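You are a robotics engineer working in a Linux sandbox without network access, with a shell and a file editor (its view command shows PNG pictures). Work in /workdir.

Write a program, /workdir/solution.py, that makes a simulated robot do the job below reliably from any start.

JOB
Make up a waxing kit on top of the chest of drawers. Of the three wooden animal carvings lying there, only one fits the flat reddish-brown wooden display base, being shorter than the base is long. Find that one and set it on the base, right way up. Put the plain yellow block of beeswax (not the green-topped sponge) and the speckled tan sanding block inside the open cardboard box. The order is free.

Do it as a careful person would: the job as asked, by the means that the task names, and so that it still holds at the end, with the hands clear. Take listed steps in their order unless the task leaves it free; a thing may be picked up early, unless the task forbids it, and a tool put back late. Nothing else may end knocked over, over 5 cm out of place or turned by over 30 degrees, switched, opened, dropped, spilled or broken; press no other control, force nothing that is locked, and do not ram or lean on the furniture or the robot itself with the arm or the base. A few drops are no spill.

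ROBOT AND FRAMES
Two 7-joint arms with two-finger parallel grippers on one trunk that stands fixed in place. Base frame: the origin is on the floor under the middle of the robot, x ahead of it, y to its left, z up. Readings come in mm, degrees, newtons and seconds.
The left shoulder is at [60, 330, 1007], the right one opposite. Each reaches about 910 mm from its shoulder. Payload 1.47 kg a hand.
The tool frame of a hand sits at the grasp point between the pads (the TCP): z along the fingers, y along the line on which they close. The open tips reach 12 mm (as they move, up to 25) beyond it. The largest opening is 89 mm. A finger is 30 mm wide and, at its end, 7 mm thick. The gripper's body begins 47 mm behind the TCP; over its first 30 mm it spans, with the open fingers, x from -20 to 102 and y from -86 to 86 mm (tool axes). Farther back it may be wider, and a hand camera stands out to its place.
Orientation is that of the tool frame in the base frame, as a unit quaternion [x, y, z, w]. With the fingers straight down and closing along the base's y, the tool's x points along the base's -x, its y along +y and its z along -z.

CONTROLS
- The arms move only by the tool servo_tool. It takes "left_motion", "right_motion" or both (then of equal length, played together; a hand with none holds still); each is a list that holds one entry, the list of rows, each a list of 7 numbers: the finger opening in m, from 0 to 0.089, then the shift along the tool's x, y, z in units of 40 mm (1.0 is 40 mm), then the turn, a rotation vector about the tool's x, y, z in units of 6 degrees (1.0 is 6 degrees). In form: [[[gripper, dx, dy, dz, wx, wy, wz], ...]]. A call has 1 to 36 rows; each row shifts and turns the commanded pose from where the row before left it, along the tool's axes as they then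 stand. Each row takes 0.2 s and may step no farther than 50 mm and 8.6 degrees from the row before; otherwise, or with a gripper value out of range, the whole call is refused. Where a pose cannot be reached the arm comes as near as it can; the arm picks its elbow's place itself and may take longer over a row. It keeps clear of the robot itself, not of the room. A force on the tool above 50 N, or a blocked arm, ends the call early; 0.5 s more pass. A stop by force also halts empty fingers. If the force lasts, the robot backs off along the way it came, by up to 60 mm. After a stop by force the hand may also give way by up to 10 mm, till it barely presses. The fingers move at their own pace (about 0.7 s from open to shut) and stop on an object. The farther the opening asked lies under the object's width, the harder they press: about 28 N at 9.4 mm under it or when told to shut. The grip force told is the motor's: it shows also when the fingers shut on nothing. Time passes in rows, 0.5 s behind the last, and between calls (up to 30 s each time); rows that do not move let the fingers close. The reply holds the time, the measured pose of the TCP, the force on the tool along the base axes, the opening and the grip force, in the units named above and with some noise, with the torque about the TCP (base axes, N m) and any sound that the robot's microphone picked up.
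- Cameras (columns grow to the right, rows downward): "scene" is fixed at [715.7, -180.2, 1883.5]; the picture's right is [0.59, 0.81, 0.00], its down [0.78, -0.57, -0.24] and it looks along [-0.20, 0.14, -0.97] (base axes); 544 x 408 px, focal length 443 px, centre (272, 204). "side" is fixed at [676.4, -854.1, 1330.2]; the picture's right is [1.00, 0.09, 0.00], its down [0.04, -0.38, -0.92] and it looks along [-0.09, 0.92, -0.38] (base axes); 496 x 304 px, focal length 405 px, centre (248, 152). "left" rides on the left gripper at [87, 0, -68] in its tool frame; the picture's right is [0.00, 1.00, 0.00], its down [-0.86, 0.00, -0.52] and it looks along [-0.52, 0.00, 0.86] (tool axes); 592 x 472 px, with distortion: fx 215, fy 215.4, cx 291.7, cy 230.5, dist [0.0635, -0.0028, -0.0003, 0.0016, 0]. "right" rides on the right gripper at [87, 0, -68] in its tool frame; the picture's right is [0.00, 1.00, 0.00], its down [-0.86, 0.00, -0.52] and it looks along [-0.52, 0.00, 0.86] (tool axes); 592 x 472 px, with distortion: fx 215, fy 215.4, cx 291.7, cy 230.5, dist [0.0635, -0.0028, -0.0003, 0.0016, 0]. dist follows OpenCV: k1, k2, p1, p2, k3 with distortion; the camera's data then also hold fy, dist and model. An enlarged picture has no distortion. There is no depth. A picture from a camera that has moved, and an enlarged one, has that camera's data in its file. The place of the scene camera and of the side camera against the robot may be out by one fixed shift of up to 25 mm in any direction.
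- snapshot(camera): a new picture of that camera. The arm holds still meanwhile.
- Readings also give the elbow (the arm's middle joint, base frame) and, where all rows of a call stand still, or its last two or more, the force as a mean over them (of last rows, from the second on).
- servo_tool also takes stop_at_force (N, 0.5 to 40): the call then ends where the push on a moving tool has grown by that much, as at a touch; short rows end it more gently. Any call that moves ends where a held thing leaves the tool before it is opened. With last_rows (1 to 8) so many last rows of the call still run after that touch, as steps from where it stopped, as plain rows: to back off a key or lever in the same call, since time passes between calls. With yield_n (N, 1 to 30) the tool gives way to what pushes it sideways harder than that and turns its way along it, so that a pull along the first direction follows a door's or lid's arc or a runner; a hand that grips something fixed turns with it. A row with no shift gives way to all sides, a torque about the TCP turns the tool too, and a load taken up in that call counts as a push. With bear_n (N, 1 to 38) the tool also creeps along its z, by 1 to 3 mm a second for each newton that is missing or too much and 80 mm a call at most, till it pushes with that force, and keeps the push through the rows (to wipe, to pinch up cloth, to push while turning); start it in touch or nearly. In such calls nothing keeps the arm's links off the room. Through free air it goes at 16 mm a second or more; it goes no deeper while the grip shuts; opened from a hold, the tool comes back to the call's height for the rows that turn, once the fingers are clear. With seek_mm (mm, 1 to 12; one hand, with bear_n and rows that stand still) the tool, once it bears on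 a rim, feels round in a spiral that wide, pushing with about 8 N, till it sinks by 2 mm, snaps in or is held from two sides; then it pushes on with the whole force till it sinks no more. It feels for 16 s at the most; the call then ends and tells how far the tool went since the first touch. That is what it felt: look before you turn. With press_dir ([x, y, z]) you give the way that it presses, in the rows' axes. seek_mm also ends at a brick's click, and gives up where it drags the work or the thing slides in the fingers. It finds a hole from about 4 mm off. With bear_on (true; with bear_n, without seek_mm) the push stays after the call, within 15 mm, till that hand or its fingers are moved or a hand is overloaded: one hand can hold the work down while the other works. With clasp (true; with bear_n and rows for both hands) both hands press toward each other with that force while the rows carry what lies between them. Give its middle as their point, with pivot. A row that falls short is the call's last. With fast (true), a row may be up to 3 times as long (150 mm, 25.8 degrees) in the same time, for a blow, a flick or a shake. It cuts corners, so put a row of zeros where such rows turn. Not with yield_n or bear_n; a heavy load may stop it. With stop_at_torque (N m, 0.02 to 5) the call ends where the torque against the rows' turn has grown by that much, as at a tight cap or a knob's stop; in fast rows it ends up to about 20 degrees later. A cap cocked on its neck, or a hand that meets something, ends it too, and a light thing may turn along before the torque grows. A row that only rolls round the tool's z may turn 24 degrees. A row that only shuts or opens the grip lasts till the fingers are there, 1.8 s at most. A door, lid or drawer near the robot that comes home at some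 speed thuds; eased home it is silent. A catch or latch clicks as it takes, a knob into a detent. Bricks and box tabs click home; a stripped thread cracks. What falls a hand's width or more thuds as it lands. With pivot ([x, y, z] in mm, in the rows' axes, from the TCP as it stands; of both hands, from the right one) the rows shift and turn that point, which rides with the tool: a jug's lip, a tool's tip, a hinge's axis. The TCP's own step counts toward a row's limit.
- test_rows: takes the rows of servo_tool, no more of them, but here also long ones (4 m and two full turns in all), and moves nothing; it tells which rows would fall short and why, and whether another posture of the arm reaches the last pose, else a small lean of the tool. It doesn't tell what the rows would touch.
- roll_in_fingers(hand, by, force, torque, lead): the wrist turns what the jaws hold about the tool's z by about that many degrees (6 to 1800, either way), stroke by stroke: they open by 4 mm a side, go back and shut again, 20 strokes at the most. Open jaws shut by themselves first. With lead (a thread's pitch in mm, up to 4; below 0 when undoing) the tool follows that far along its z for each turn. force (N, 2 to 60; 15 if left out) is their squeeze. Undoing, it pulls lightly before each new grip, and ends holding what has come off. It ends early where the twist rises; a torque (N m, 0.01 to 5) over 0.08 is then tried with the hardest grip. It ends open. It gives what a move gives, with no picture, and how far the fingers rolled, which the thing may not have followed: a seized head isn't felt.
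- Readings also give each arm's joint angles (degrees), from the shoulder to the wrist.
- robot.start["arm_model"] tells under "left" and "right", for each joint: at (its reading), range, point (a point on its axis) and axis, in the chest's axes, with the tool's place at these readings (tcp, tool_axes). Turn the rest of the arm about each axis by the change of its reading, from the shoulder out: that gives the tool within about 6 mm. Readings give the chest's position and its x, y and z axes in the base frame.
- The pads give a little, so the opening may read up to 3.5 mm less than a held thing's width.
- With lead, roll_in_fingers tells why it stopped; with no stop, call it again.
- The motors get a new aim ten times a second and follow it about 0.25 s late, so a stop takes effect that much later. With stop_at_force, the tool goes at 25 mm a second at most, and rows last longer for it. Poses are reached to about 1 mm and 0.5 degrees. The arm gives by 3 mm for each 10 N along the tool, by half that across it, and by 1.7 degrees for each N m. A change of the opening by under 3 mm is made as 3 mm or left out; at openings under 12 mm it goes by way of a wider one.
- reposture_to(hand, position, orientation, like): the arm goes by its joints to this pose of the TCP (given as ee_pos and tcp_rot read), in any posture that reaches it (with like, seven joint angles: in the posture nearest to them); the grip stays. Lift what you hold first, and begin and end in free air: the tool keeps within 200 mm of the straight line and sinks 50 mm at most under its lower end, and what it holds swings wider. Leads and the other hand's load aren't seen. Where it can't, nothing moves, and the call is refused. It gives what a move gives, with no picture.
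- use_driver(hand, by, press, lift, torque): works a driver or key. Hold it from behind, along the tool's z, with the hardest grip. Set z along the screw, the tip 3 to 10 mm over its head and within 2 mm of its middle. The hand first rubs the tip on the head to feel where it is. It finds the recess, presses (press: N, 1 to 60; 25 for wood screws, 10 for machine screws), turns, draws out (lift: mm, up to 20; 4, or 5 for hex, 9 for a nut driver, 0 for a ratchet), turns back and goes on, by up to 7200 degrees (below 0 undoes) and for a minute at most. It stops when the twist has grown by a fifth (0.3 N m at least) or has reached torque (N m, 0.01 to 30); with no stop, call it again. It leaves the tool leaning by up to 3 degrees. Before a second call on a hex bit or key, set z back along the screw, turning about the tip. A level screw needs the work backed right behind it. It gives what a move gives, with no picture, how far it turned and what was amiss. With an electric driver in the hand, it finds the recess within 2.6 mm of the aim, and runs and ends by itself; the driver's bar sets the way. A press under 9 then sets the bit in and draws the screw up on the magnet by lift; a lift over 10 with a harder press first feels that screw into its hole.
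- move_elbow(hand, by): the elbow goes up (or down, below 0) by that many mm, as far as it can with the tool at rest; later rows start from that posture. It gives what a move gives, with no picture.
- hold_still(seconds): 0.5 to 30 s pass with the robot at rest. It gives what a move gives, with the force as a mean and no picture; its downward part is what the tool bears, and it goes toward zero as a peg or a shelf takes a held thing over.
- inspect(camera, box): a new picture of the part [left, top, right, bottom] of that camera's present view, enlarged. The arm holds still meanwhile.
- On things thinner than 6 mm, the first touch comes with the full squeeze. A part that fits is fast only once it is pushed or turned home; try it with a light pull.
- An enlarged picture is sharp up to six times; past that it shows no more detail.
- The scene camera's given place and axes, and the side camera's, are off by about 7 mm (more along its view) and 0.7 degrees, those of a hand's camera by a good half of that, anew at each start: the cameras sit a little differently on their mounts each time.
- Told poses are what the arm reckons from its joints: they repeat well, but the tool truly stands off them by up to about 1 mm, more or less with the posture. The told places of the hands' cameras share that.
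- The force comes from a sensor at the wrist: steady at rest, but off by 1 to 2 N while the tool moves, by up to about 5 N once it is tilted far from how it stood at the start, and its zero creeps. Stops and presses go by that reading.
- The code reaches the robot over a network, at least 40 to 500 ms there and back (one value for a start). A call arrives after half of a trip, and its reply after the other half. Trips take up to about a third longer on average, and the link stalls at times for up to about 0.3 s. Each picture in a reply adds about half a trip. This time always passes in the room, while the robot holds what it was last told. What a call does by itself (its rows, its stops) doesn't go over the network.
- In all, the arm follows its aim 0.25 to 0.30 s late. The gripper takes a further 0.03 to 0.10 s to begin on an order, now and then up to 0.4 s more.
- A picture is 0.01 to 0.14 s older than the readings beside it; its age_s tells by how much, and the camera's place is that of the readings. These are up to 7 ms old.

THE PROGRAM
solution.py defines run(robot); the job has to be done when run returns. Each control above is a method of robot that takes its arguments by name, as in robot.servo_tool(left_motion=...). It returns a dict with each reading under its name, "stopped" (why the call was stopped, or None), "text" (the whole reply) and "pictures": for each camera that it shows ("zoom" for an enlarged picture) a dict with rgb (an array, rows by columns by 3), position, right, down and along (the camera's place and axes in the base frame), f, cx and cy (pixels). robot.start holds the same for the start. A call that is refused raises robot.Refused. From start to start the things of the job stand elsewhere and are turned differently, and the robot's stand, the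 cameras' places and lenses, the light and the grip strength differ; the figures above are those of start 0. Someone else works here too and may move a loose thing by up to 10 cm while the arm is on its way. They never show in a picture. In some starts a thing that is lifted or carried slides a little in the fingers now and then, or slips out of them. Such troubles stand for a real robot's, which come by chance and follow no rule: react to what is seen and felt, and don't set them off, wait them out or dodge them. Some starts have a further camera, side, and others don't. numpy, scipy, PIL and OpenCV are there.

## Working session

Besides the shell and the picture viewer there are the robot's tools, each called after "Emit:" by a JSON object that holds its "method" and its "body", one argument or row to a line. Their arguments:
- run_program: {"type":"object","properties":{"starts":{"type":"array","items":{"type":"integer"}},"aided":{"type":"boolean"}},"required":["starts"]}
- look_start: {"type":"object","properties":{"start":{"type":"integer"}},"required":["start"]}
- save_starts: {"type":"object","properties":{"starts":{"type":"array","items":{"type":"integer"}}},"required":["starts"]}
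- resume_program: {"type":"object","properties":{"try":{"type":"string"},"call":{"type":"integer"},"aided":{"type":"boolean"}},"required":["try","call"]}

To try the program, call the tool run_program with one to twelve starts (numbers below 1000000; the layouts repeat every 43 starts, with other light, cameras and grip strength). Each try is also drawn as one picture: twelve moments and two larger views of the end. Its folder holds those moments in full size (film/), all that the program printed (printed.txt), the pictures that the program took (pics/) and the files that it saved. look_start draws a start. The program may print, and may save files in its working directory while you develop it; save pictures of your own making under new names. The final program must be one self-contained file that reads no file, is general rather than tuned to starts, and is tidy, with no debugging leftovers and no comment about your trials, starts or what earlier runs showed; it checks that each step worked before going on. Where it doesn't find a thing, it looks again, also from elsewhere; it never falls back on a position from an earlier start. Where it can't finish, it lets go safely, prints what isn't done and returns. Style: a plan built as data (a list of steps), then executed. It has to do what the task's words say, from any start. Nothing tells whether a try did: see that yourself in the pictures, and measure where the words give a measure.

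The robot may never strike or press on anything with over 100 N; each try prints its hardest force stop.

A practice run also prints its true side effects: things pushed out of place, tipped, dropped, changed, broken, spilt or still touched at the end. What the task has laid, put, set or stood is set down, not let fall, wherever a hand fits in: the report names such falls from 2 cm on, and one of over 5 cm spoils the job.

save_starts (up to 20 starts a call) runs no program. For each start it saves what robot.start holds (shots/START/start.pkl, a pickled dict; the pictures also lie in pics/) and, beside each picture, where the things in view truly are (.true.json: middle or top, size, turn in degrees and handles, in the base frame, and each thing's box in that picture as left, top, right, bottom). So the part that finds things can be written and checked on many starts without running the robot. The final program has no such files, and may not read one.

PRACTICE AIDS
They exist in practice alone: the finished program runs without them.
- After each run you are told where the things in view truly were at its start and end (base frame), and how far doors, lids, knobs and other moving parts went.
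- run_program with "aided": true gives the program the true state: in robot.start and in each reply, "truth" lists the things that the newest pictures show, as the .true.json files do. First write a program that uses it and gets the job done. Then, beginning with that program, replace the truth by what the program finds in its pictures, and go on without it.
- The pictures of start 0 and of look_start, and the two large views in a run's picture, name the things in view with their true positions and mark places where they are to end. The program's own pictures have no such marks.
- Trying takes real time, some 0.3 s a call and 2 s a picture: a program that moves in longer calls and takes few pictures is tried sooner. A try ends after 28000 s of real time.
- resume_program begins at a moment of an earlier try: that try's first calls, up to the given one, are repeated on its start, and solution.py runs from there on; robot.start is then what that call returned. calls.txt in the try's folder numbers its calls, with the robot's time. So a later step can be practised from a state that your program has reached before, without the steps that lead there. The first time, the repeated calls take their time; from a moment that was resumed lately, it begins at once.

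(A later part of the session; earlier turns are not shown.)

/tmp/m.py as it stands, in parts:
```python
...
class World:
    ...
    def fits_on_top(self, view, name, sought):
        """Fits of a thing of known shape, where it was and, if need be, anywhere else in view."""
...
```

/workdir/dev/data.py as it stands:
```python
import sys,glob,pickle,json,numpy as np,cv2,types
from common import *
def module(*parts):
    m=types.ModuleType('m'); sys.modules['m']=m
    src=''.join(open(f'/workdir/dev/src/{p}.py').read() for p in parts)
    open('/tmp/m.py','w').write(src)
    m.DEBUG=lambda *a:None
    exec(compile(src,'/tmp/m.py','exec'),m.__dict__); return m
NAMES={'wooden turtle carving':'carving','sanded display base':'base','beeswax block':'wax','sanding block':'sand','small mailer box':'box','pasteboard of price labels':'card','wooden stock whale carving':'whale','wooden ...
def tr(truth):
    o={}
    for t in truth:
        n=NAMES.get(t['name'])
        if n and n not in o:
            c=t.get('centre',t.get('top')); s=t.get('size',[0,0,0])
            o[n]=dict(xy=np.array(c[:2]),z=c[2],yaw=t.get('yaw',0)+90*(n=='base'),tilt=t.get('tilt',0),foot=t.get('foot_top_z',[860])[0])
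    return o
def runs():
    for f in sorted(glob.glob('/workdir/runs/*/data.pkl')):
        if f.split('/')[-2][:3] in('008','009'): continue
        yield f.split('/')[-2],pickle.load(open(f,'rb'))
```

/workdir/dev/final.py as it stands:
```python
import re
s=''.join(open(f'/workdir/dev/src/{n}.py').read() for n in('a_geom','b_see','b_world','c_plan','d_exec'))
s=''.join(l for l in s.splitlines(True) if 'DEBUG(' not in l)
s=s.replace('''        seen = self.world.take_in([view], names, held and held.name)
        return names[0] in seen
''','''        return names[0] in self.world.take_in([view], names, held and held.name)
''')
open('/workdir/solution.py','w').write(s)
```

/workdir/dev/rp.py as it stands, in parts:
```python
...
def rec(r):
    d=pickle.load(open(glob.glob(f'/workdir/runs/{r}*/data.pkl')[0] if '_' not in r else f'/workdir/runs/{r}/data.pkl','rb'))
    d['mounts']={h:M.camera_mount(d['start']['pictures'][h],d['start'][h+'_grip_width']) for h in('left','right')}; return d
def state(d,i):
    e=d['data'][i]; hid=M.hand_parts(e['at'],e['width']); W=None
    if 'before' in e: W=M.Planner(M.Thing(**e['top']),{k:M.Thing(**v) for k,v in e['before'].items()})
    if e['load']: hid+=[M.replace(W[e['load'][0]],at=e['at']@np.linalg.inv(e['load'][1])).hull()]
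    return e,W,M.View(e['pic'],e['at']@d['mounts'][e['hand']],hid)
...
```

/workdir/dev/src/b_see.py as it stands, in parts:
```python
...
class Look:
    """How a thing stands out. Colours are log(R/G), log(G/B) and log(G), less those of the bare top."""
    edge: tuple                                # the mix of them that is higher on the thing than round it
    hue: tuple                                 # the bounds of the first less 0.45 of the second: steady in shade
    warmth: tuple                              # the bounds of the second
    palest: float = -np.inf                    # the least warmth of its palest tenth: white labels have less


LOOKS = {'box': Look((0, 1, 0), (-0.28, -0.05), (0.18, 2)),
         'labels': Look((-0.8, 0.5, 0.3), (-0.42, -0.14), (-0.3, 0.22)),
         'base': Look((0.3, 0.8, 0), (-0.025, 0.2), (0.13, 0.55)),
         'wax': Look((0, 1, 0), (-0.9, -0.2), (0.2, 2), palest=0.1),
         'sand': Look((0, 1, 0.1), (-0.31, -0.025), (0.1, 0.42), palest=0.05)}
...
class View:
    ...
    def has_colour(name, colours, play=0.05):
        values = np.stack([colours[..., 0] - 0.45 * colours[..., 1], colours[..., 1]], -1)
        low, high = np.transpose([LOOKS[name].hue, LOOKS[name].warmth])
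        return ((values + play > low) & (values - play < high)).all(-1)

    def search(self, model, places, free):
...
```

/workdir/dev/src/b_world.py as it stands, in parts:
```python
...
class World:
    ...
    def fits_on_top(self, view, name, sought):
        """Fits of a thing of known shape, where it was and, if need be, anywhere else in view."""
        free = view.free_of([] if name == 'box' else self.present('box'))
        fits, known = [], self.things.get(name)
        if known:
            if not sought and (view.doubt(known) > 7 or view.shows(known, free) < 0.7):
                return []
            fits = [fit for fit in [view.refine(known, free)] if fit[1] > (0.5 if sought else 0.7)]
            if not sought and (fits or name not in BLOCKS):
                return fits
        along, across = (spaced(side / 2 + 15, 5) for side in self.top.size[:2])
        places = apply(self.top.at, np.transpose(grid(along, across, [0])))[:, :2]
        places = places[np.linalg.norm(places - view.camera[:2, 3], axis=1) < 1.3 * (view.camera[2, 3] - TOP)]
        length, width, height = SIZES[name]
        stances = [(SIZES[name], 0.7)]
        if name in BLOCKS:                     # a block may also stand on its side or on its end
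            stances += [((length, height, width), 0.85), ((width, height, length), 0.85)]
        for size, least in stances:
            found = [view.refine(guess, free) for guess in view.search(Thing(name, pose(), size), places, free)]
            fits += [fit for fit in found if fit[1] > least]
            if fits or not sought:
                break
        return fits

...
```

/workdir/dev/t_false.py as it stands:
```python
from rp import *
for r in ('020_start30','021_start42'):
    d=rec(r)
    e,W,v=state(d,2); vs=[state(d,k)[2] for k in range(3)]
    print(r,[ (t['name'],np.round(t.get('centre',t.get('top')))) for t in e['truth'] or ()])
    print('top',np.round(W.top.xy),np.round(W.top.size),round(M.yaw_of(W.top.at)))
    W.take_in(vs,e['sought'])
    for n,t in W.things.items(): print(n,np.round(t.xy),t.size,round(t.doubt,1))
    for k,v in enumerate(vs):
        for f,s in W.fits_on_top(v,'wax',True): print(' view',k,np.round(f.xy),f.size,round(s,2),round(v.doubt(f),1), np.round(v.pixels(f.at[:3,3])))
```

```bash
cd /workdir/dev; python - <<'EOF'
p='src/b_see.py'; s=open(p).read()
s=s.replace("""    palest: float = -np.inf                    # the least warmth of its palest tenth: white labels have less
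""","""    palest: float = -np.inf                    # the least warmth of its palest tenth: white labels have less
    greenest: float = -np.inf                  # the least of the first: the sponge's green top has less
""")
s=s.replace("'wax': Look((0, 1, 0), (-0.9, -0.2), (0.2, 2), palest=0.1),","'wax': Look((0, 1, 0), (-0.6, -0.2), (0.2, 2), palest=0.1, greenest=-0.42),")
s=s.replace("""        return ((values + play > low) & (values - play < high)).all(-1)
""","""        return ((values + play > low) & (values - play < high)).all(-1) & (colours[..., 0] > LOOKS[name].greenest)
""")
open(p,'w').write(s)
EOF
python t_false.py | grep -v "^0"; (timeout 3000 python t_all.py 013 > /tmp/t_all.txt 2>&1; echo done >> /tmp/t_all.txt) & sleep 540; cat /tmp/t_all.txt
```

```text
top [748.  82.] [1009.  503.    0.] 90
box [ 853. -140.] (216, 126, 74) 4.2
labels [ 587. -123.] (110, 70, 1) 3.4
wax [ 655. -254.] (80, 50, 25) 3.1
base [757. 113.] (120, 85, 20) 3.5
sand [ 641. -368.] (110, 62, 30) 3.9
carving [623.  78.] (np.float64(78.61127147817952), np.float64(75.37085584090505), 24.0) 2.8
 view 0 [ 650. -253.] (80, 50, 25) 0.79 5.0 [432. 206.]
 view 0 [ 650. -253.] (80, 50, 25) 0.79 5.0 [432. 206.]
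 view 0 [ 650. -253.] (80, 50, 25) 0.95 5.0 [432. 206.]
 view 2 [ 655. -254.] (80, 50, 25) 0.98 3.1 [334. 202.]
 view 2 [ 655. -254.] (80, 50, 25) 0.98 3.1 [334. 202.]
top [748. 182.] [724. 500.   0.] 90
box [793. -40.] (216, 126, 74) 3.9
labels [589. -24.] (110, 70, 1) 2.9
base [766. 187.] (120, 85, 20) 4.2
carving [590. 175.] (np.float64(79.8037185988166), np.float64(73.99796389517292), 24.0) 3.4
014_start11:2 wax unseen (no truth)
014_start11:2 sand unseen (no truth)
014_start11:3 wax unseen (no truth)
014_start11:3 sand unseen (no truth)
014_start11:6 sand unseen (no truth)
014_start11:6 wax unseen (no truth)
014_start11:7 wax unseen (no truth)
014_start11:7 sand unseen (no truth)
014_start12:5 carving unseen (moved 81)
015_start17:81 wax off 12 0
015_start17:81 sand unseen (moved 4)
015_start17:103 sand unseen (moved 4)
015_start17:104 sand unseen (moved 4)
015_start17:105 sand unseen (moved 5)
015_start17:106 sand unseen (moved 3)
015_start17:106 wax off 9 0
015_start17:108 sand unseen (no truth)
015_start17:109 sand unseen (no truth)
015_start17:112 sand unseen (no truth)
015_start17:113 sand unseen (no truth)
015_start17:117 sand unseen (no truth)
015_start17:118 sand unseen (no truth)
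015_start17:118 wax off 12 5
015_start17:121 sand unseen (no truth)
015_start17:122 sand unseen (no truth)
015_start17:125 sand unseen (no truth)
015_start17:126 sand unseen (no truth)
015_start17:126 wax off 11 5
015_start17:130 sand unseen (no truth)
015_start17:131 sand unseen (no truth)
015_start17:134 sand unseen (no truth)
015_start17:135 sand unseen (no truth)
015_start17:138 sand unseen (no truth)
015_start17:139 sand unseen (no truth)
015_start17:143 sand unseen (no truth)
015_start17:144 sand unseen (no truth)
015_start17:147 sand unseen (no truth)
015_start17:148 sand unseen (no truth)
015_start17:151 sand unseen (no truth)
015_start17:152 sand unseen (no truth)
015_start17:156 sand unseen (no truth)
015_start17:157 sand unseen (no truth)
015_start17:160 sand unseen (no truth)
015_start17:161 sand unseen (no truth)
015_start17:164 sand unseen (no truth)
015_start17:165 sand unseen (no truth)
015_start17:169 sand unseen (no truth)
015_start17:170 sand unseen (no truth)
015_start17:173 sand unseen (no truth)
015_start17:174 sand unseen (no truth)
015_start17:177 sand unseen (no truth)
015_start17:178 sand unseen (no truth)
015_start17:182 sand unseen (no truth)
015_start17:183 sand unseen (no truth)
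015_start17:185 wax off 12 5
015_start17:187 wax off 12 5
015_start17:189 wax off 12 5
015_start17:191 wax off 12 5
015_start17:193 wax off 12 5
015_start17:195 wax off 12 5
015_start17:196 sand off 613 -26
015_start17:199 sand off 612 -26
015_start17:202 sand off 612 -26
015_start17:205 sand off 613 -26
015_start17:208 sand off 612 -26
015_start17:211 sand off 613 -26
015_start17:214 sand off 612 -26
015_start17:215 wax off 11 5
015_start17:215 sand unseen (no truth)
015_start18:45 wax off 10 -2
015_start18:47 wax off 10 -2
015_start18:49 wax off 10 -2
015_start18:51 wax off 10 -2
015_start18:53 wax off 10 -2
015_start18:56 wax off 10 -2
015_start18:58 sand unseen (moved 1)
015_start18:62 sand unseen (moved 1)
015_start18:65 sand unseen (moved 1)
015_start18:66 sand unseen (moved 1)
015_start18:67 sand unseen (moved 1)
015_start18:68 sand unseen (moved 0)
015_start18:70 sand unseen (no truth)
015_start18:71 sand unseen (no truth)
015_start18:74 sand unseen (no truth)
015_start18:74 wax off 16 -2
015_start18:75 sand unseen (no truth)
015_start18:79 sand unseen (no truth)
015_start18:80 sand unseen (no truth)
015_start18:83 sand unseen (no truth)
015_start18:84 sand unseen (no truth)
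015_start18:87 sand unseen (no truth)
015_start18:88 sand unseen (no truth)
015_start18:92 sand unseen (no truth)
015_start18:93 sand unseen (no truth)
015_start18:96 sand unseen (no truth)
015_start18:97 sand unseen (no truth)
015_start18:100 sand unseen (no truth)
015_start18:101 sand unseen (no truth)
015_start18:105 sand unseen (no truth)
015_start18:106 sand unseen (no truth)
015_start18:109 sand unseen (no truth)
015_start18:110 sand unseen (no truth)
015_start18:113 sand unseen (no truth)
015_start18:117 sand unseen (moved 0)
015_start18:118 sand unseen (moved 1)
015_start18:119 sand unseen (moved 1)
015_start18:120 sand unseen (moved 0)
015_start18:122 sand unseen (no truth)
015_start18:123 sand unseen (no truth)
015_start18:126 sand unseen (no truth)
015_start18:126 wax off 14 -2
015_start18:127 sand unseen (no truth)
015_start18:131 sand unseen (no truth)
015_start18:132 sand unseen (no truth)
015_start18:146 sand unseen (no truth)
017_start22:7 carving off 6 -86
017_start22:10 carving off 6 -86
017_start22:13 carving off 9 -88
017_start22:16 carving off 7 -86
017_start22:19 carving off 7 -90
017_start22:44 carving off 7 -90
017_start22:47 carving off 9 -88
017_start22:50 carving off 9 -89
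017_start22:53 carving off 7 -88
017_start22:56 carving off 7 -88
017_start22:59 carving off 7 -89
017_start22:64 carving off 8 88
017_start22:72 carving off 7 -88
017_start22:75 carving off 7 -90
017_start22:78 carving off 8 -90
017_start22:81 carving off 8 -89
017_start22:84 carving off 7 -90
017_start22:87 carving off 7 -89
017_start22:90 carving off 6 -87
017_start22:93 carving off 6 -89
017_start22:96 carving off 6 -87
017_start22:99 carving off 7 -88
017_start22:102 carving off 8 -89
017_start22:104 carving off 6 -90
018_start22:27 wax off 2 10
018_start22:30 wax off 1 10
018_start22:31 wax off 1 10
018_start22:33 wax off 2 10
018_start22:36 wax off 3 10
018_start22:39 wax off 2 10
019_start29:2 sand unseen (no truth)
019_start29:3 sand unseen (no truth)
019_start29:7 sand unseen (no truth)
020_start34:7 carving off 6 18
020_start36:5 carving unseen (moved 70)
021_start42:2 wax unseen (no truth)
021_start42:2 sand unseen (no truth)
021_start42:3 wax unseen (no truth)
021_start42:3 sand unseen (no truth)
021_start42:6 sand unseen (no truth)
021_start42:6 wax unseen (no truth)
021_start42:7 wax unseen (no truth)
021_start42:7 sand unseen (no truth)
```

```bash
cd /workdir/dev; tail -4 /tmp/t_all.txt; python rp.py 015_start17:196 015_start17:106 017_start22:10; python - <<'EOF'
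from rp import *
d=rec('015_start17')
e,W,v=state(d,196)
print({k:(np.round(t.xy),t.size) for k,t in W.things.items()})
for t in e['truth']: print(t['name'],t.get('centre',t.get('top')),t.get('yaw'))
for f,s in W.fits_on_top(v,'sand',True): print(np.round(f.xy),f.size,s)
EOF
```

```text
021_start42:6 sand unseen (no truth)
021_start42:6 wax unseen (no truth)
021_start42:7 wax unseen (no truth)
021_start42:7 sand unseen (no truth)
015_start17:196 base shows 1.00 score 1.00 colour 1.0 [0.14 0.21 0.11] (np.float64(0.3796824560497183), np.float64(0.1431313312081686))
015_start17:196 base shows 1.00 score 1.00 colour 1.0 [0.14 0.21 0.11] (np.float64(0.3796824560497183), np.float64(0.1431313312081686))
015_start17:196 ('base', 'base') {'base', 'box', 'sand'}
015_start17:106 sand shows 0.00 score 0.00 colour 0.0 [nan nan nan] (np.float64(0.0), np.float64(0.0))
015_start17:106 box shows 1.00 score 0.83 colour 1.0 [0.04 0.42 0.17] (np.float64(2.354595584320808), np.float64(0.13563405614837354))
015_start17:106 ('sand', 'box') {'wax', 'box'}
017_start22:10 ('carving', 'carving') {'base', 'carving', 'box', 'sand'}
{'box': (array([866.,  20.]), (216, 126, 74)), 'labels': (array([588.,  23.]), (110, 70, 1)), 'wax': (array([874.,   6.]), (80, 50, 25)), 'base': (array([814., 232.]), (120, 85, 20)), 'carving': (array([626., 228.]), (np.float64(83.42197061638996), np.float64(80.40514166365256), 24.0)), 0: (array([734., 536.]), (np.float64(203.3709259033203), np.float64(107.74104309082031), np.float64(48.0))), 1: (array([632., 419.]), (np.float64(153.7060546875), np.float64(69.17549133300781), np.float64(48.0))), 4: (array([871., 400.]), (np.float64(148.835205078125), np.float64(72.75765228271484), np.float64(48.0))), 14: (array([585., 582.]), (np.float64(54.26246643066406), np.float64(39.17506790161133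), np.float64(48.0))), 18: (array([933., 576.]), (np.float64(48.83544158935547), np.float64(35.2177734375), np.float64(48.0)))}
wooden turtle carving [625.0, 210.0, 872.0] -95.0
sanded display base [813.0, 231.0, 870.0] 156.0
beeswax block [862.0, 5.0, 906.0] -156.0
small mailer box [867.0, 19.0, 863.0] -131.0
sanding block [857.0, -1.0, 879.0] -154.0
small mailer box front long flap [813.0, 66.0, 973.0] None
small mailer box first short flap [942.0, 106.0, 969.0] None
wooden reef shark carving [863.0, 392.0, 890.0] 0.0
wooden stock whale carving [630.0, 412.0, 879.0] 0.0
small mailer box [867.0, 19.0, 897.0] -131.0
small mailer box back long flap [921.0, -27.0, 973.0] None
small mailer box second short flap [791.0, -69.0, 968.0] None
whale price label [604.0, 47.0, 861.0] -90.0
turtle price label [572.0, 47.0, 861.0] -90.0
pasteboard of price labels [588.0, 22.0, 861.0] 0.0
dish sponge [748.0, 532.0, 876.0] None
[837. 612.] (110, 62, 30) 0.8108108108108109
numpy/_core/fromnumeric.py:3860: RuntimeWarning: Mean of empty slice.
  return _methods._mean(a, axis=axis, dtype=dtype,
numpy/_core/_methods.py:136: RuntimeWarning: invalid value encountered in divide
  ret = um.true_divide(
```

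View /workdir/view/g.png

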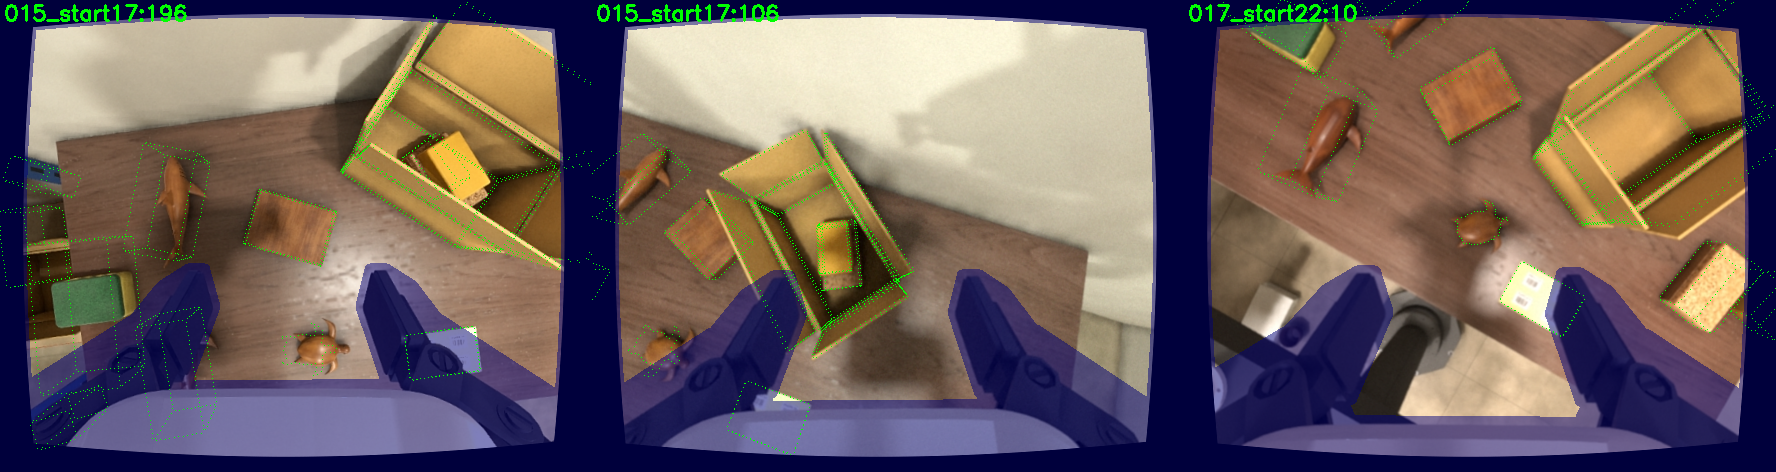

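```bash
cd /workdir/dev; while ! grep -q "^done" /tmp/t_all.txt; do sleep 3; done; tail -4 /tmp/t_all.txt; sed -i 's/< 1.3 \* (view.camera\[2, 3\] - TOP)\]/< view.camera[2, 3] - TOP]/' src/b_world.py; grep -n "view.camera\[2, 3\] - TOP" src/b_world.py; (timeout 3000 python t_all.py 013 > /tmp/t_all2.txt 2>&1; echo done >> /tmp/t_all2.txt) & sleep 5; for i in $(seq 185); do grep -q "^done" /tmp/t_all2.txt && break; sleep 3; done; diff <(sort /tmp/t_all.txt) <(sort /tmp/t_all2.txt)
```

```text
023_start1187:46 carving off 9 54
023_start217:51 sand unseen (moved 1)
1717 views
done
122:        places = places[np.linalg.norm(places - view.camera[:2, 3], axis=1) < view.camera[2, 3] - TOP]
59,65d58
< 015_start17:196 sand off 613 -26
< 015_start17:199 sand off 612 -26
< 015_start17:202 sand off 612 -26
< 015_start17:205 sand off 613 -26
< 015_start17:208 sand off 612 -26
< 015_start17:211 sand off 613 -26
< 015_start17:214 sand off 612 -26
```

```bash
cd /workdir/dev; python final.py; cd ..; python -m py_compile solution.py && echo compiled; awk 'length>120' solution.py | wc -l; grep -n -i -E "debug|trial|truth|pickle|open\(" solution.py; python -m pyflakes solution.py 2>&1 | head; wc -l solution.py; cp solution.py dev/final_v2.py
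```

```text
compiled
0
python3.13: No module named pyflakes
1546 solution.py
```

Emit:
{"method": "run_program", "body": {
  "starts": [2015,2137,2259,2381,2503,2625,2747,2869,2991,3113,3235,3357]
}}

```text
start 2015: the program ran to its end; ended at 211 s after 269 calls; force stops 140, the hardest at 97 N; side effects: none; picture: runs/024_start2015/film.png
truly, at the start (base frame, mm): wooden turtle carving middle [601.0, 223.0, 872.0], turned 11.0 degrees; sanded display base middle [748.0, 197.0, 870.0], turned -145.0 degrees; beeswax block middle [541.0, -206.0, 872.0], turned 153.0 degrees; small mailer box top [825.0, -94.0, 863.0], turned -135.0 degrees; sanding block middle [689.0, -365.0, 875.0], turned 83.0 degrees; wooden stock dolphin carving middle [666.0, 730.0, 976.0], turned -177.0 degrees; wooden stock dolphin carving middle [658.0, 820.0, 976.0], turned 180.0 degrees; wooden stock dolphin carving middle [658.0, 910.0, 976.0], turned -175.0 degrees; dish sponge middle [748.0, 471.0, 876.0]; wooden stock dolphin carving middle [662.0, 1000.0, 976.0], turned -176.0 degrees; wooden stock whale carving middle [630.0, 351.0, 879.0], turned 0.0 degrees; wooden stock dolphin carving middle [873.0, 730.0, 976.0], turned 179.0 degrees
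truly, at the end (base frame, mm): wooden turtle carving middle [601.0, 223.0, 872.0], turned 11.0 degrees; sanded display base middle [748.0, 197.0, 870.0], turned -145.0 degrees; beeswax block middle [541.0, -206.0, 872.0], turned 153.0 degrees; small mailer box top [825.0, -94.0, 863.0], turned -135.0 degrees; sanding block middle [689.0, -365.0, 875.0], turned 83.0 degrees; wooden stock dolphin carving middle [666.0, 730.0, 976.0], turned -177.0 degrees; wooden stock dolphin carving middle [658.0, 820.0, 976.0], turned 180.0 degrees; wooden stock dolphin carving middle [658.0, 910.0, 976.0], turned -175.0 degrees; wooden stock dolphin carving middle [873.0, 730.0, 976.0], turned 179.0 degrees; wooden stock dolphin carving middle [662.0, 1000.0, 976.0], turned -176.0 degrees
m after the stop); the commanded pose is now the measured one.
Trying to look the work over: the left arm was stopped: stopped (left hand): the force on the tool passed its limit at 54 N (the readings are from after the stop); the commanded pose is now the measured one.
Trying to bring the hands clear: the left arm was stopped: stopped (left hand): the force on the tool passed its limit at 51 N (the readings are from after the stop); the commanded pose is now the measured one.
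Trying to bring the hands clear: the left arm was stopped: stopped (left hand): the force on the tool passed its limit at 76 N (the readings are from after the stop); the commanded pose is now the measured one.
Trying to bring the hands clear: the left arm was stopped: stopped (left hand): the force on the tool passed its limit at 81 N (the readings are from after the stop); the commanded pose is now the measured one.
Trying to bring the hands clear: the left arm was stopped: stopped (left hand): the force on the tool passed its limit at 57 N (the readings are from after the stop); the commanded pose is now the measured one.
Trying to bring the hands clear: the left arm was stopped: stopped (left hand): the force on the tool passed its limit at 78 N (the readings are from after the stop); the commanded pose is now the measured one.
Trying to bring the hands clear: the left arm was stopped: stopped (left hand): the force on the tool passed its limit at 65 N (the readings are from after the stop); the commanded pose is now the measured one.
Trying to bring the hands clear: the left arm was stopped: stopped (left hand): the force on the tool passed its limit at 58 N (the readings are from after the stop); the commanded pose is now the measured one.
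Trying to bring the hands clear: the left arm was stopped: stopped (left hand): the force on the tool passed its limit at 55 N (the readings are from after the stop); the commanded pose is now the measured one.
Trying to bring the hands clear: the left arm was stopped: stopped (left hand): the force on the tool passed its limit at 58 N (the readings are from after the stop); the commanded pose is now the measured one.
Trying to bring the hands clear: the left arm was stopped: stopped (left hand): the force on the tool passed its limit at 62 N (the readings are from after the stop); the commanded pose is now the measured one.
Not done: set the carving that fits on the display base; put the sanding block in the box; put the beeswax in the box.

start 2137: the program ran to its end; ended at 305 s after 169 calls; force stops 0; side effects: none; picture: runs/024_start2137/film.png
truly, at the start (base frame, mm): wooden turtle carving middle [625.0, 80.0, 872.0], turned -97.0 degrees; sanded display base middle [758.0, 112.0, 870.0], turned -154.0 degrees; beeswax block middle [653.0, -252.0, 872.0], turned 1.0 degrees; small mailer box top [849.0, -139.0, 863.0], turned 172.0 degrees; sanding block middle [641.0, -366.0, 875.0], turned -31.0 degrees; turtle price label middle [572.0, -98.0, 861.0], turned -90.0 degrees; dolphin price label middle [572.0, -148.0, 861.0], turned -90.0 degrees; shark price label middle [604.0, -148.0, 861.0], turned -90.0 degrees; whale price label middle [604.0, -98.0, 861.0], turned -90.0 degrees; pasteboard of price labels middle [588.0, -123.0, 861.0], turned 0.0 degrees; small mailer box second short flap middle [734.0, -122.0, 968.0], turned to 102.0 degrees (shut 0.0, open 110.0); wooden stock whale carving middle [630.0, 267.0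, 879.0], turned 0.0 degrees
truly, at the end (base frame, mm): wooden turtle carving middle [758.0, 115.0, 892.0], turned -63.0 degrees; sanded display base middle [758.0, 112.0, 870.0], turned -154.0 degrees; beeswax block middle [904.0, -145.0, 876.0], turned 38.0 degrees; small mailer box top [847.0, -140.0, 863.0], turned 171.0 degrees; sanding block middle [807.0, -132.0, 879.0], turned 31.0 degrees
truly, parts that move: small mailer box second short flap turns from 0 (shut) to 110 (open) degrees: 102 at the start, 100.7 to 102 on the way, 100.7 at the end; small mailer box front long flap turns from 0 (shut) to 110 (open) degrees: 104 at the start, 104 to 105.4 on the way, 105.4 at the end; small mailer box back long flap turns from 0 (shut) to 110 (open) degrees: 100 at the start, 100 to 100.1 on the way, 100.1 at the end; small mailer box first short flap turns from 0 (shut) to 110 (open) degrees: 98 at the start, 98 to 99 on the way, 99 at the end; top chest drawer slides from 0 (shut) to 393 (open) mm: 0 at the start, 0 to 0 on the way, 0 at the end
Trying to put the sanding block in the box: the fingers closed to 0 mm on the beeswax.
The waxing kit is made up.

start 2259: the program ran to its end; ended at 260 s after 132 calls; force stops 0; side effects: none; picture: runs/024_start2259/film.png
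truly, at the start (base frame, mm): wooden turtle carving middle [578.0, 35.0, 872.0], turned -88.0 degrees; sanded display base middle [765.0, 119.0, 870.0], turned -7.0 degrees; beeswax block middle [755.0, -382.0, 872.0], turned 139.0 degrees; small mailer box top [787.0, -180.0, 863.0], turned -84.0 degrees; sanding block middle [606.0, -366.0, 875.0], turned -60.0 degrees; dolphin price label middle [572.0, -156.0, 861.0], turned -90.0 degrees
truly, at the end (base frame, mm): wooden turtle carving middle [765.0, 120.0, 892.0], turned -85.0 degrees; sanded display base middle [765.0, 119.0, 870.0], turned -7.0 degrees; beeswax block middle [782.0, -124.0, 876.0], turned -132.0 degrees; small mailer box top [783.0, -180.0, 863.0], turned -85.0 degrees; sanding block middle [787.0, -221.0, 879.0], turned 55.0 degrees
truly, parts that move: small mailer box first short flap turns from 0 (shut) to 110 (open) degrees: 98 at the start, 98 to 101.2 on the way, 100.9 at the end; small mailer box front long flap turns from 0 (shut) to 110 (open) degrees: 104 at the start, 104 to 104.1 on the way, 104.1 at the end; small mailer box back long flap turns from 0 (shut) to 110 (open) degrees: 100 at the start, 100 to 101.8 on the way, 101.8 at the end; small mailer box second short flap turns from 0 (shut) to 110 (open) degrees: 102 at the start, 102 to 102.1 on the way, 102.1 at the end; top chest drawer slides from 0 (shut) to 393 (open) mm: 0 at the start, 0 to 0 on the way, 0 at the end; second chest drawer slides from 0 (shut) to 393 (open) mm: 0 at the start, 0 to 0 on the way, 0 at the end
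The waxing kit is made up.

start 2381: the program ran to its end; ended at 345 s after 160 calls; force stops 0; side effects: none; picture: runs/024_start2381/film.png
truly, at the start (base frame, mm): wooden turtle carving middle [541.0, 116.0, 872.0], turned 123.0 degrees; sanded display base middle [729.0, 149.0, 870.0], turned 117.0 degrees; beeswax block middle [571.0, -389.0, 872.0], turned -152.0 degrees; small mailer box top [811.0, -95.0, 863.0], turned 134.0 degrees; sanding block middle [803.0, -284.0, 875.0], turned -25.0 degrees; dolphin price label middle [572.0, -86.0, 861.0], turned -90.0 degrees; turtle price label middle [572.0, -36.0, 861.0], turned -90.0 degrees; pasteboard of price labels middle [588.0, -61.0, 861.0], turned 0.0 degrees; shark price label middle [604.0, -86.0, 861.0], turned -90.0 degrees; whale price label middle [604.0, -36.0, 861.0], turned -90.0 degrees
truly, at the end (base frame, mm): wooden turtle carving middle [732.0, 151.0, 892.0], turned -154.0 degrees; sanded display base middle [729.0, 149.0, 870.0], turned 117.0 degrees; beeswax block middle [853.0, -136.0, 876.0], turned -180.0 degrees; small mailer box top [809.0, -95.0, 863.0], turned 133.0 degrees; sanding block middle [785.0, -66.0, 879.0], turned 173.0 degrees
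truly, parts that move: small mailer box second short flap turns from 0 (shut) to 110 (open) degrees: 102 at the start, 100.7 to 102 on the way, 101.1 at the end; small mailer box back long flap turns from 0 (shut) to 110 (open) degrees: 100 at the start, 100 to 100.1 on the way, 100.1 at the end; small mailer box front long flap turns from 0 (shut) to 110 (open) degrees: 104 at the start, 104 to 104.5 on the way, 104.5 at the end; small mailer box first short flap turns from 0 (shut) to 110 (open) degrees: 98 at the start, 98 to 100.7 on the way, 100.7 at the end; top chest drawer slides from 0 (shut) to 393 (open) mm: 0 at the start, 0 to 0 on the way, 0 at the end; second chest drawer slides from 0 (shut) to 393 (open) mm: 0 at the start, 0 to 0 on the way, 0 at the end
Trying to put the beeswax in the box: the beeswax is not where it was.
The waxing kit is made up.

start 2503: the program ran to its end; ended at 316 s after 181 calls; force stops 0; side effects: none; picture: runs/024_start2503/film.png
truly, at the start (base frame, mm): wooden turtle carving middle [637.0, 81.0, 872.0], turned -148.0 degrees; sanded display base middle [793.0, 81.0, 870.0], turned 125.0 degrees; beeswax block middle [814.0, -304.0, 872.0], turned 99.0 degrees; small mailer box top [849.0, -124.0, 863.0], turned -78.0 degrees; sanding block middle [651.0, -365.0, 875.0], turned 180.0 degrees; turtle price label middle [622.0, -98.0, 861.0], turned -90.0 degrees; whale price label middle [654.0, -98.0, 861.0], turned -90.0 degrees; pasteboard of price labels middle [638.0, -123.0, 861.0], turned 0.0 degrees; dolphin price label middle [622.0, -148.0, 861.0], turned -90.0 degrees
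truly, at the end (base frame, mm): wooden turtle carving middle [798.0, 81.0, 892.0], turned 174.0 degrees; sanded display base middle [793.0, 81.0, 870.0], turned 125.0 degrees; beeswax block middle [839.0, -63.0, 876.0], turned 55.0 degrees; small mailer box top [846.0, -124.0, 863.0], turned -78.0 degrees; sanding block middle [855.0, -162.0, 879.0], turned -118.0 degrees
truly, parts that move: small mailer box first short flap turns from 0 (shut) to 110 (open) degrees: 98 at the start, 98 to 99.9 on the way, 99.9 at the end; small mailer box front long flap turns from 0 (shut) to 110 (open) degrees: 104 at the start, 104 to 104.1 on the way, 104.1 at the end; small mailer box back long flap turns from 0 (shut) to 110 (open) degrees: 100 at the start, 100 to 100.5 on the way, 100.5 at the end; small mailer box second short flap turns from 0 (shut) to 110 (open) degrees: 102 at the start, 100.3 to 102 on the way, 100.3 at the end; top chest drawer slides from 0 (shut) to 393 (open) mm: 0 at the start, 0 to 0 on the way, 0 at the end; second chest drawer slides from 0 (shut) to 393 (open) mm: 0 at the start, 0 to 0 on the way, 0 at the end
Trying to put the sanding block in the box: the sanding block is not where it was.
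The waxing kit is made up.

start 2625: the program ran to its end; ended at 362 s after 193 calls; force stops 0; side effects: none; picture: runs/024_start2625/film.png
truly, at the start (base frame, mm): wooden turtle carving middle [565.0, 30.0, 872.0], turned -105.0 degrees; sanded display base middle [730.0, 115.0, 870.0], turned 0.0 degrees; beeswax block middle [559.0, -241.0, 872.0], turned 126.0 degrees; small mailer box top [850.0, -325.0, 863.0], turned 24.0 degrees; sanding block middle [666.0, -211.0, 875.0], turned 87.0 degrees; turtle price label middle [572.0, -100.0, 861.0], turned -90.0 degrees; wooden stock whale carving middle [630.0, 265.0, 879.0], turned 0.0 degrees
truly, at the end (base frame, mm): wooden turtle carving middle [731.0, 117.0, 892.0], turned -91.0 degrees; sanded display base middle [730.0, 115.0, 870.0], turned 0.0 degrees; beeswax block middle [906.0, -308.0, 876.0], turned -24.0 degrees; small mailer box top [851.0, -325.0, 863.0], turned 24.0 degrees; sanding block middle [814.0, -343.0, 879.0], turned -16.0 degrees
truly, parts that move: small mailer box back long flap turns from 0 (shut) to 110 (open) degrees: 100 at the start, 100 to 101.4 on the way, 100 at the end; small mailer box first short flap turns from 0 (shut) to 110 (open) degrees: 98 at the start, 98 to 98.1 on the way, 98.1 at the end; small mailer box front long flap turns from 0 (shut) to 110 (open) degrees: 104 at the start, 104 to 104.1 on the way, 104.1 at the end; top chest drawer slides from 0 (shut) to 393 (open) mm: 0 at the start, 0 to 0 on the way, 0 at the end; second chest drawer slides from 0 (shut) to 393 (open) mm: 0 at the start, 0 to 0 on the way, 0 at the end; small mailer box second short flap turns from 0 (shut) to 110 (open) degrees: 102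 at the start, 102 to 102.1 on the way, 102.1 at the end
Trying to put the sanding block in the box: the sanding block slipped out of the fingers.
Trying to put the beeswax in the box: the beeswax slipped out of the fingers.
The waxing kit is made up.

start 2747: the program ran to its end; ended at 306 s after 163 calls; force stops 0; side effects: none; picture: runs/024_start2747/film.png
truly, at the start (base frame, mm): wooden turtle carving middle [595.0, 54.0, 872.0], turned 176.0 degrees; sanded display base middle [791.0, 159.0, 870.0], turned -25.0 degrees; beeswax block middle [747.0, -98.0, 872.0], turned 49.0 degrees; small mailer box top [848.0, -275.0, 863.0], turned 33.0 degrees; sanding block middle [596.0, -395.0, 875.0], turned 53.0 degrees; dolphin price label middle [587.0, -95.0, 861.0], turned -90.0 degrees; turtle price label middle [587.0, -45.0, 861.0], turned -90.0 degrees; pasteboard of price labels middle [603.0, -70.0, 861.0], turned 0.0 degrees; shark price label middle [619.0, -95.0, 861.0], turned -90.0 degrees
truly, at the end (base frame, mm): wooden turtle carving middle [794.0, 162.0, 892.0], turned -129.0 degrees; sanded display base middle [791.0, 159.0, 870.0], turned -25.0 degrees; beeswax block middle [900.0, -251.0, 876.0], turned -15.0 degrees; small mailer box top [847.0, -277.0, 863.0], turned 33.0 degrees; sanding block middle [814.0, -300.0, 879.0], turned -8.0 degrees
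truly, parts that move: small mailer box back long flap turns from 0 (shut) to 110 (open) degrees: 100 at the start, 97.4 to 101.1 on the way, 100.2 at the end; small mailer box first short flap turns from 0 (shut) to 110 (open) degrees: 98 at the start, 98 to 98 on the way, 98 at the end; small mailer box front long flap turns from 0 (shut) to 110 (open) degrees: 104 at the start, 104 to 104.6 on the way, 104.6 at the end; small mailer box second short flap turns from 0 (shut) to 110 (open) degrees: 102 at the start, 102 to 102.1 on the way, 102.1 at the end; top chest drawer slides from 0 (shut) to 393 (open) mm: 0 at the start, 0 to 0 on the way, 0 at the end; second chest drawer slides from 0 (shut) to 393 (open) mm: 0 at the start, 0 to 0 on the way, 0 at the end
Trying to put the sanding block in the box: the sanding block is not where it was.
The waxing kit is made up.

start 2869: the program ran to its end; ended at 323 s after 187 calls; force stops 0; side effects: none; picture: runs/024_start2869/film.png
truly, at the start (base frame, mm): wooden turtle carving middle [563.0, -7.0, 872.0], turned -57.0 degrees; sanded display base middle [730.0, 47.0, 870.0], turned 0.0 degrees; beeswax block middle [611.0, -291.0, 872.0], turned 157.0 degrees; small mailer box top [823.0, -189.0, 863.0], turned -137.0 degrees; sanding block middle [689.0, -416.0, 875.0], turned 91.0 degrees; dolphin price label middle [572.0, -218.0, 861.0], turned -90.0 degrees; wooden stock whale carving middle [630.0, 197.0, 879.0], turned 0.0 degrees; turtle price label middle [572.0, -168.0, 861.0], turned -90.0 degrees; pasteboard of price labels middle [588.0, -193.0, 861.0], turned 0.0 degrees
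truly, at the end (base frame, mm): wooden turtle carving middle [732.0, 50.0, 892.0], turned -84.0 degrees; sanded display base middle [730.0, 47.0, 870.0], turned 0.0 degrees; beeswax block middle [869.0, -153.0, 876.0], turned 176.0 degrees; small mailer box top [824.0, -189.0, 863.0], turned -137.0 degrees; sanding block middle [797.0, -218.0, 879.0], turned -177.0 degrees; dolphin price label middle [572.0, -218.0, 861.0], turned -90.0 degrees
truly, parts that move: small mailer box front long flap turns from 0 (shut) to 110 (open) degrees: 104 at the start, 100.9 to 104 on the way, 101 at the end; small mailer box second short flap turns from 0 (shut) to 110 (open) degrees: 102 at the start, 102 to 102.1 on the way, 102.1 at the end; small mailer box back long flap turns from 0 (shut) to 110 (open) degrees: 100 at the start, 100 to 100.5 on the way, 100.5 at the end; small mailer box first short flap turns from 0 (shut) to 110 (open) degrees: 98 at the start, 98 to 98 on the way, 98 at the end; top chest drawer slides from 0 (shut) to 393 (open) mm: 0 at the start, 0 to 0 on the way, 0 at the end; second chest drawer slides from 0 (shut) to 393 (open) mm: 0 at the start, 0 to 0 on the way, 0 at the end
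Trying to set the carving that fits on the display base: the short carving slipped out of the fingers.
Trying to put the sanding block in the box: the beeswax is not where it was.
Trying to put the beeswax in the box: the beeswax slipped out of the fingers.
The waxing kit is made up.

start 2991: the program ran to its end; ended at 276 s after 138 calls; force stops 0; side effects: none; picture: runs/024_start2991/film.png
truly, at the start (base frame, mm): wooden turtle carving middle [591.0, 90.0, 872.0], turned -97.0 degrees; sanded display base middle [781.0, 184.0, 870.0], turned -20.0 degrees; beeswax block middle [649.0, -189.0, 872.0], turned 180.0 degrees; small mailer box top [848.0, 22.0, 863.0], turned 174.0 degrees; sanding block middle [731.0, -353.0, 875.0], turned -39.0 degrees; dolphin price label middle [572.0, -75.0, 861.0], turned -90.0 degrees; turtle price label middle [572.0, -25.0, 861.0], turned -90.0 degrees; pasteboard of price labels middle [588.0, -50.0, 861.0], turned 0.0 degrees; shark price label middle [604.0, -75.0, 861.0], turned -90.0 degrees; whale price label middle [604.0, -25.0, 861.0], turned -90.0 degrees; small mailer box second short flap middle [732.0, 34.0, 968.0], turned to 102.0 degrees (shut 0.0, open 110.0)
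truly, at the end (base frame, mm): wooden turtle carving middle [781.0, 184.0, 892.0], turned -86.0 degrees; sanded display base middle [781.0, 184.0, 870.0], turned -20.0 degrees; beeswax block middle [905.0, 19.0, 876.0], turned -138.0 degrees; small mailer box top [843.0, 20.0, 863.0], turned 174.0 degrees; sanding block middle [805.0, 25.0, 879.0], turned 34.0 degrees
truly, parts that move: small mailer box second short flap turns from 0 (shut) to 110 (open) degrees: 102 at the start, 100.8 to 102 on the way, 101.1 at the end; small mailer box front long flap turns from 0 (shut) to 110 (open) degrees: 104 at the start, 104 to 104.5 on the way, 104.5 at the end; small mailer box back long flap turns from 0 (shut) to 110 (open) degrees: 100 at the start, 100 to 100.1 on the way, 100.1 at the end; small mailer box first short flap turns from 0 (shut) to 110 (open) degrees: 98 at the start, 97.9 to 101 on the way, 101 at the end; top chest drawer slides from 0 (shut) to 393 (open) mm: 0 at the start, 0 to 0 on the way, 0 at the end
The waxing kit is made up.

start 3113: the program ran to its end; ended at 260 s after 133 calls; force stops 0; side effects: none; picture: runs/024_start3113/film.png
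truly, at the start (base frame, mm): wooden turtle carving middle [629.0, 251.0, 872.0], turned -101.0 degrees; sanded display base middle [813.0, 231.0, 870.0], turned 156.0 degrees; beeswax block middle [574.0, -233.0, 872.0], turned 145.0 degrees; small mailer box top [869.0, 19.0, 863.0], turned -131.0 degrees; sanding block middle [558.0, -365.0, 875.0], turned 169.0 degrees; dolphin price label middle [572.0, -3.0, 861.0], turned -90.0 degrees; shark price label middle [604.0, -3.0, 861.0], turned -90.0 degrees; pasteboard of price labels middle [588.0, 22.0, 861.0], turned 0.0 degrees; turtle price label middle [572.0, 47.0, 861.0], turned -90.0 degrees; whale price label middle [604.0, 47.0, 861.0], turned -90.0 degrees
truly, at the end (base frame, mm): wooden turtle carving middle [813.0, 230.0, 892.0], turned 55.0 degrees; sanded display base middle [813.0, 231.0, 870.0], turned 156.0 degrees; beeswax block middle [911.0, 60.0, 876.0], turned -178.0 degrees; small mailer box top [867.0, 20.0, 863.0], turned -131.0 degrees; sanding block middle [842.0, -12.0, 879.0], turned -171.0 degrees
truly, parts that move: small mailer box front long flap turns from 0 (shut) to 110 (open) degrees: 104 at the start, 97.2 to 104 on the way, 100.2 at the end; small mailer box second short flap turns from 0 (shut) to 110 (open) degrees: 102 at the start, 102 to 102.1 on the way, 102.1 at the end; small mailer box back long flap turns from 0 (shut) to 110 (open) degrees: 100 at the start, 100 to 100.3 on the way, 100.3 at the end; small mailer box first short flap turns from 0 (shut) to 110 (open) degrees: 98 at the start, 97.8 to 98 on the way, 97.9 at the end; top chest drawer slides from 0 (shut) to 393 (open) mm: 0 at the start, 0 to 0 on the way, 0 at the end
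The waxing kit is made up.

start 3235: the program ran to its end; ended at 371 s after 201 calls; force stops 0; side effects: none; picture: runs/024_start3235/film.png
truly, at the start (base frame, mm): wooden turtle carving middle [784.0, 2.0, 872.0], turned 93.0 degrees; sanded display base middle [780.0, 179.0, 870.0], turned 0.0 degrees; beeswax block middle [695.0, -174.0, 872.0], turned 172.0 degrees; small mailer box top [942.0, 124.0, 863.0], turned 103.0 degrees; sanding block middle [876.0, -303.0, 875.0], turned 171.0 degrees; dolphin price label middle [622.0, -86.0, 861.0], turned -90.0 degrees; turtle price label middle [622.0, -36.0, 861.0], turned -90.0 degrees; pasteboard of price labels middle [638.0, -61.0, 861.0], turned 0.0 degrees; shark price label middle [654.0, -86.0, 861.0], turned -90.0 degrees; whale price label middle [654.0, -36.0, 861.0], turned -90.0 degrees
truly, at the end (base frame, mm): wooden turtle carving middle [781.0, 174.0, 892.0], turned 90.0 degrees; sanded display base middle [780.0, 179.0, 870.0], turned 0.0 degrees; beeswax block middle [933.0, 183.0, 876.0], turned -125.0 degrees; small mailer box top [942.0, 124.0, 863.0], turned 103.0 degrees; sanding block middle [952.0, 85.0, 879.0], turned -117.0 degrees
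truly, parts that move: small mailer box back long flap turns from 0 (shut) to 110 (open) degrees: 100 at the start, 100 to 100.2 on the way, 100.2 at the end; small mailer box second short flap turns from 0 (shut) to 110 (open) degrees: 102 at the start, 100.7 to 102.1 on the way, 102.1 at the end; small mailer box first short flap turns from 0 (shut) to 110 (open) degrees: 98 at the start, 98 to 101.7 on the way, 99.2 at the end; small mailer box front long flap turns from 0 (shut) to 110 (open) degrees: 104 at the start, 104 to 104.4 on the way, 104.4 at the end; top chest drawer slides from 0 (shut) to 393 (open) mm: 0 at the start, 0 to 0 on the way, 0 at the end
The waxing kit is made up.

start 3357: the program ran to its end; ended at 288 s after 154 calls; force stops 0; side effects: none; picture: runs/024_start3357/film.png
truly, at the start (base frame, mm): wooden turtle carving middle [594.0, 294.0, 872.0], turned -2.0 degrees; sanded display base middle [812.0, 266.0, 870.0], turned -95.0 degrees; beeswax block middle [639.0, -86.0, 872.0], turned 100.0 degrees; small mailer box top [872.0, -59.0, 863.0], turned 171.0 degrees; sanding block middle [586.0, -302.0, 875.0], turned 29.0 degrees; dolphin price label middle [572.0, 3.0, 861.0], turned -90.0 degrees; pasteboard of price labels middle [588.0, 28.0, 861.0], turned 0.0 degrees; shark price label middle [604.0, 3.0, 861.0], turned -90.0 degrees; turtle price label middle [572.0, 53.0, 861.0], turned -90.0 degrees; whale price label middle [604.0, 53.0, 861.0], turned -90.0 degrees; small mailer box second short flap middle [757.0, -40.0, 968.0], turned to 102.0 degrees (shut 0.0, open 110.0)
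truly, at the end (base frame, mm): wooden turtle carving middle [812.0, 267.0, 892.0], turned -5.0 degrees; sanded display base middle [812.0, 266.0, 870.0], turned -95.0 degrees; beeswax block middle [931.0, -65.0, 876.0], turned 37.0 degrees; small mailer box top [871.0, -61.0, 863.0], turned 171.0 degrees; sanding block middle [832.0, -53.0, 879.0], turned 30.0 degrees
truly, parts that move: small mailer box second short flap turns from 0 (shut) to 110 (open) degrees: 102 at the start, 100.8 to 102 on the way, 100.9 at the end; small mailer box front long flap turns from 0 (shut) to 110 (open) degrees: 104 at the start, 104 to 105.6 on the way, 105.6 at the end; small mailer box back long flap turns from 0 (shut) to 110 (open) degrees: 100 at the start, 100 to 100 on the way, 100 at the end; top chest drawer slides from 0 (shut) to 393 (open) mm: 0 at the start, 0 to 0 on the way, 0 at the end; small mailer box first short flap turns from 0 (shut) to 110 (open) degrees: 97.2 at the start, 96.4 to 97.5 on the way, 96.4 at the end
The waxing kit is made up.
```

```bash
cd /workdir/runs/024_start2015; ls . pics film | head -60; head -c 1500 printed.txt; echo; head -30 calls.txt | cut -c1-330
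```

```text
.:
calls.txt
film
film.png
pics
printed.txt
solution.py

film:
00_0s.png
01_84s.png
02_115s.png
03_138s.png
04_155s.png
05_164s.png
06_172s.png
07_177s.png
08_186s.png
09_194s.png
10_197s.png
11_211s.png

pics:
000_left.json
000_left.png
000_right.json
000_right.png
000_scene.json
000_scene.png
000_side.json
000_side.png
001_scene.json
001_scene.png
005_scene.json
005_scene.png
007_scene.json
007_scene.png
009_scene.json
009_scene.png
011_scene.json
011_scene.png
013_scene.json
013_scene.png
016_scene.json
016_scene.png
018_scene.json
018_scene.png
021_scene.json
021_scene.png
024_scene.json
024_scene.png
027_scene.json
027_scene.png
029_scene.json
029_scene.png
031_scene.json
031_scene.png
034_scene.json
034_scene.png
036_scene.json
Trying to look over the top: the left arm was stopped: stopped (left hand): the force on the tool passed its limit at 50 N (the readings are from after the stop); the commanded pose is now the measured one.
Trying to look over the top: the left arm was stopped: stopped (left hand): the force on the tool passed its limit at 68 N (the readings are from after the stop); the commanded pose is now the measured one.
Trying to look over the top: the left arm was stopped: stopped (left hand): the force on the tool passed its limit at 65 N (the readings are from after the stop); the commanded pose is now the measured one.
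Trying to look over the top: the left arm was stopped: stopped (left hand): the force on the tool passed its limit at 65 N (the readings are from after the stop); the commanded pose is now the measured one.
Trying to look over the top: the left arm was stopped: stopped (left hand): the force on the tool passed its limit at 65 N (the readings are from after the stop); the commanded pose is now the measured one.
Trying to look over the top: the left arm was stopped: stopped (left hand): the force on the tool passed its limit at 65 N (the readings are from after the stop); the commanded pose is now the measured one.
Trying to look over the top: the left arm was stopped: stopped (left hand): the force on the tool passed its limit at 62 N (the readings are from after the stop); the commanded pose is now the measured one.
Trying to look over the top: the left arm was stopp
1 0.3 s snapshot
2 4.1 s reposture_to
3 5.6 s reposture_to
4 5.7 s snapshot
5 7.1 s reposture_to
6 7.2 s snapshot
7 8.6 s reposture_to
8 8.8 s snapshot
9 10.1 s reposture_to
10 10.2 s snapshot
11 11.5 s reposture_to
12 11.7 s snapshot
13 12.6 s servo_tool
14 13.8 s reposture_to
15 14.0 s snapshot
16 15.3 s reposture_to
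17 15.4 s snapshot
18 17.0 s servo_tool
19 18.2 s reposture_to
20 18.4 s snapshot
21 19.8 s servo_tool
22 21.3 s reposture_to
23 21.5 s snapshot
24 23.4 s servo_tool
25 24.6 s reposture_to
26 24.7 s snapshot
27 26.0 s reposture_to
28 26.1 s snapshot
29 27.4 s reposture_to
30 27.6 s snapshot
```

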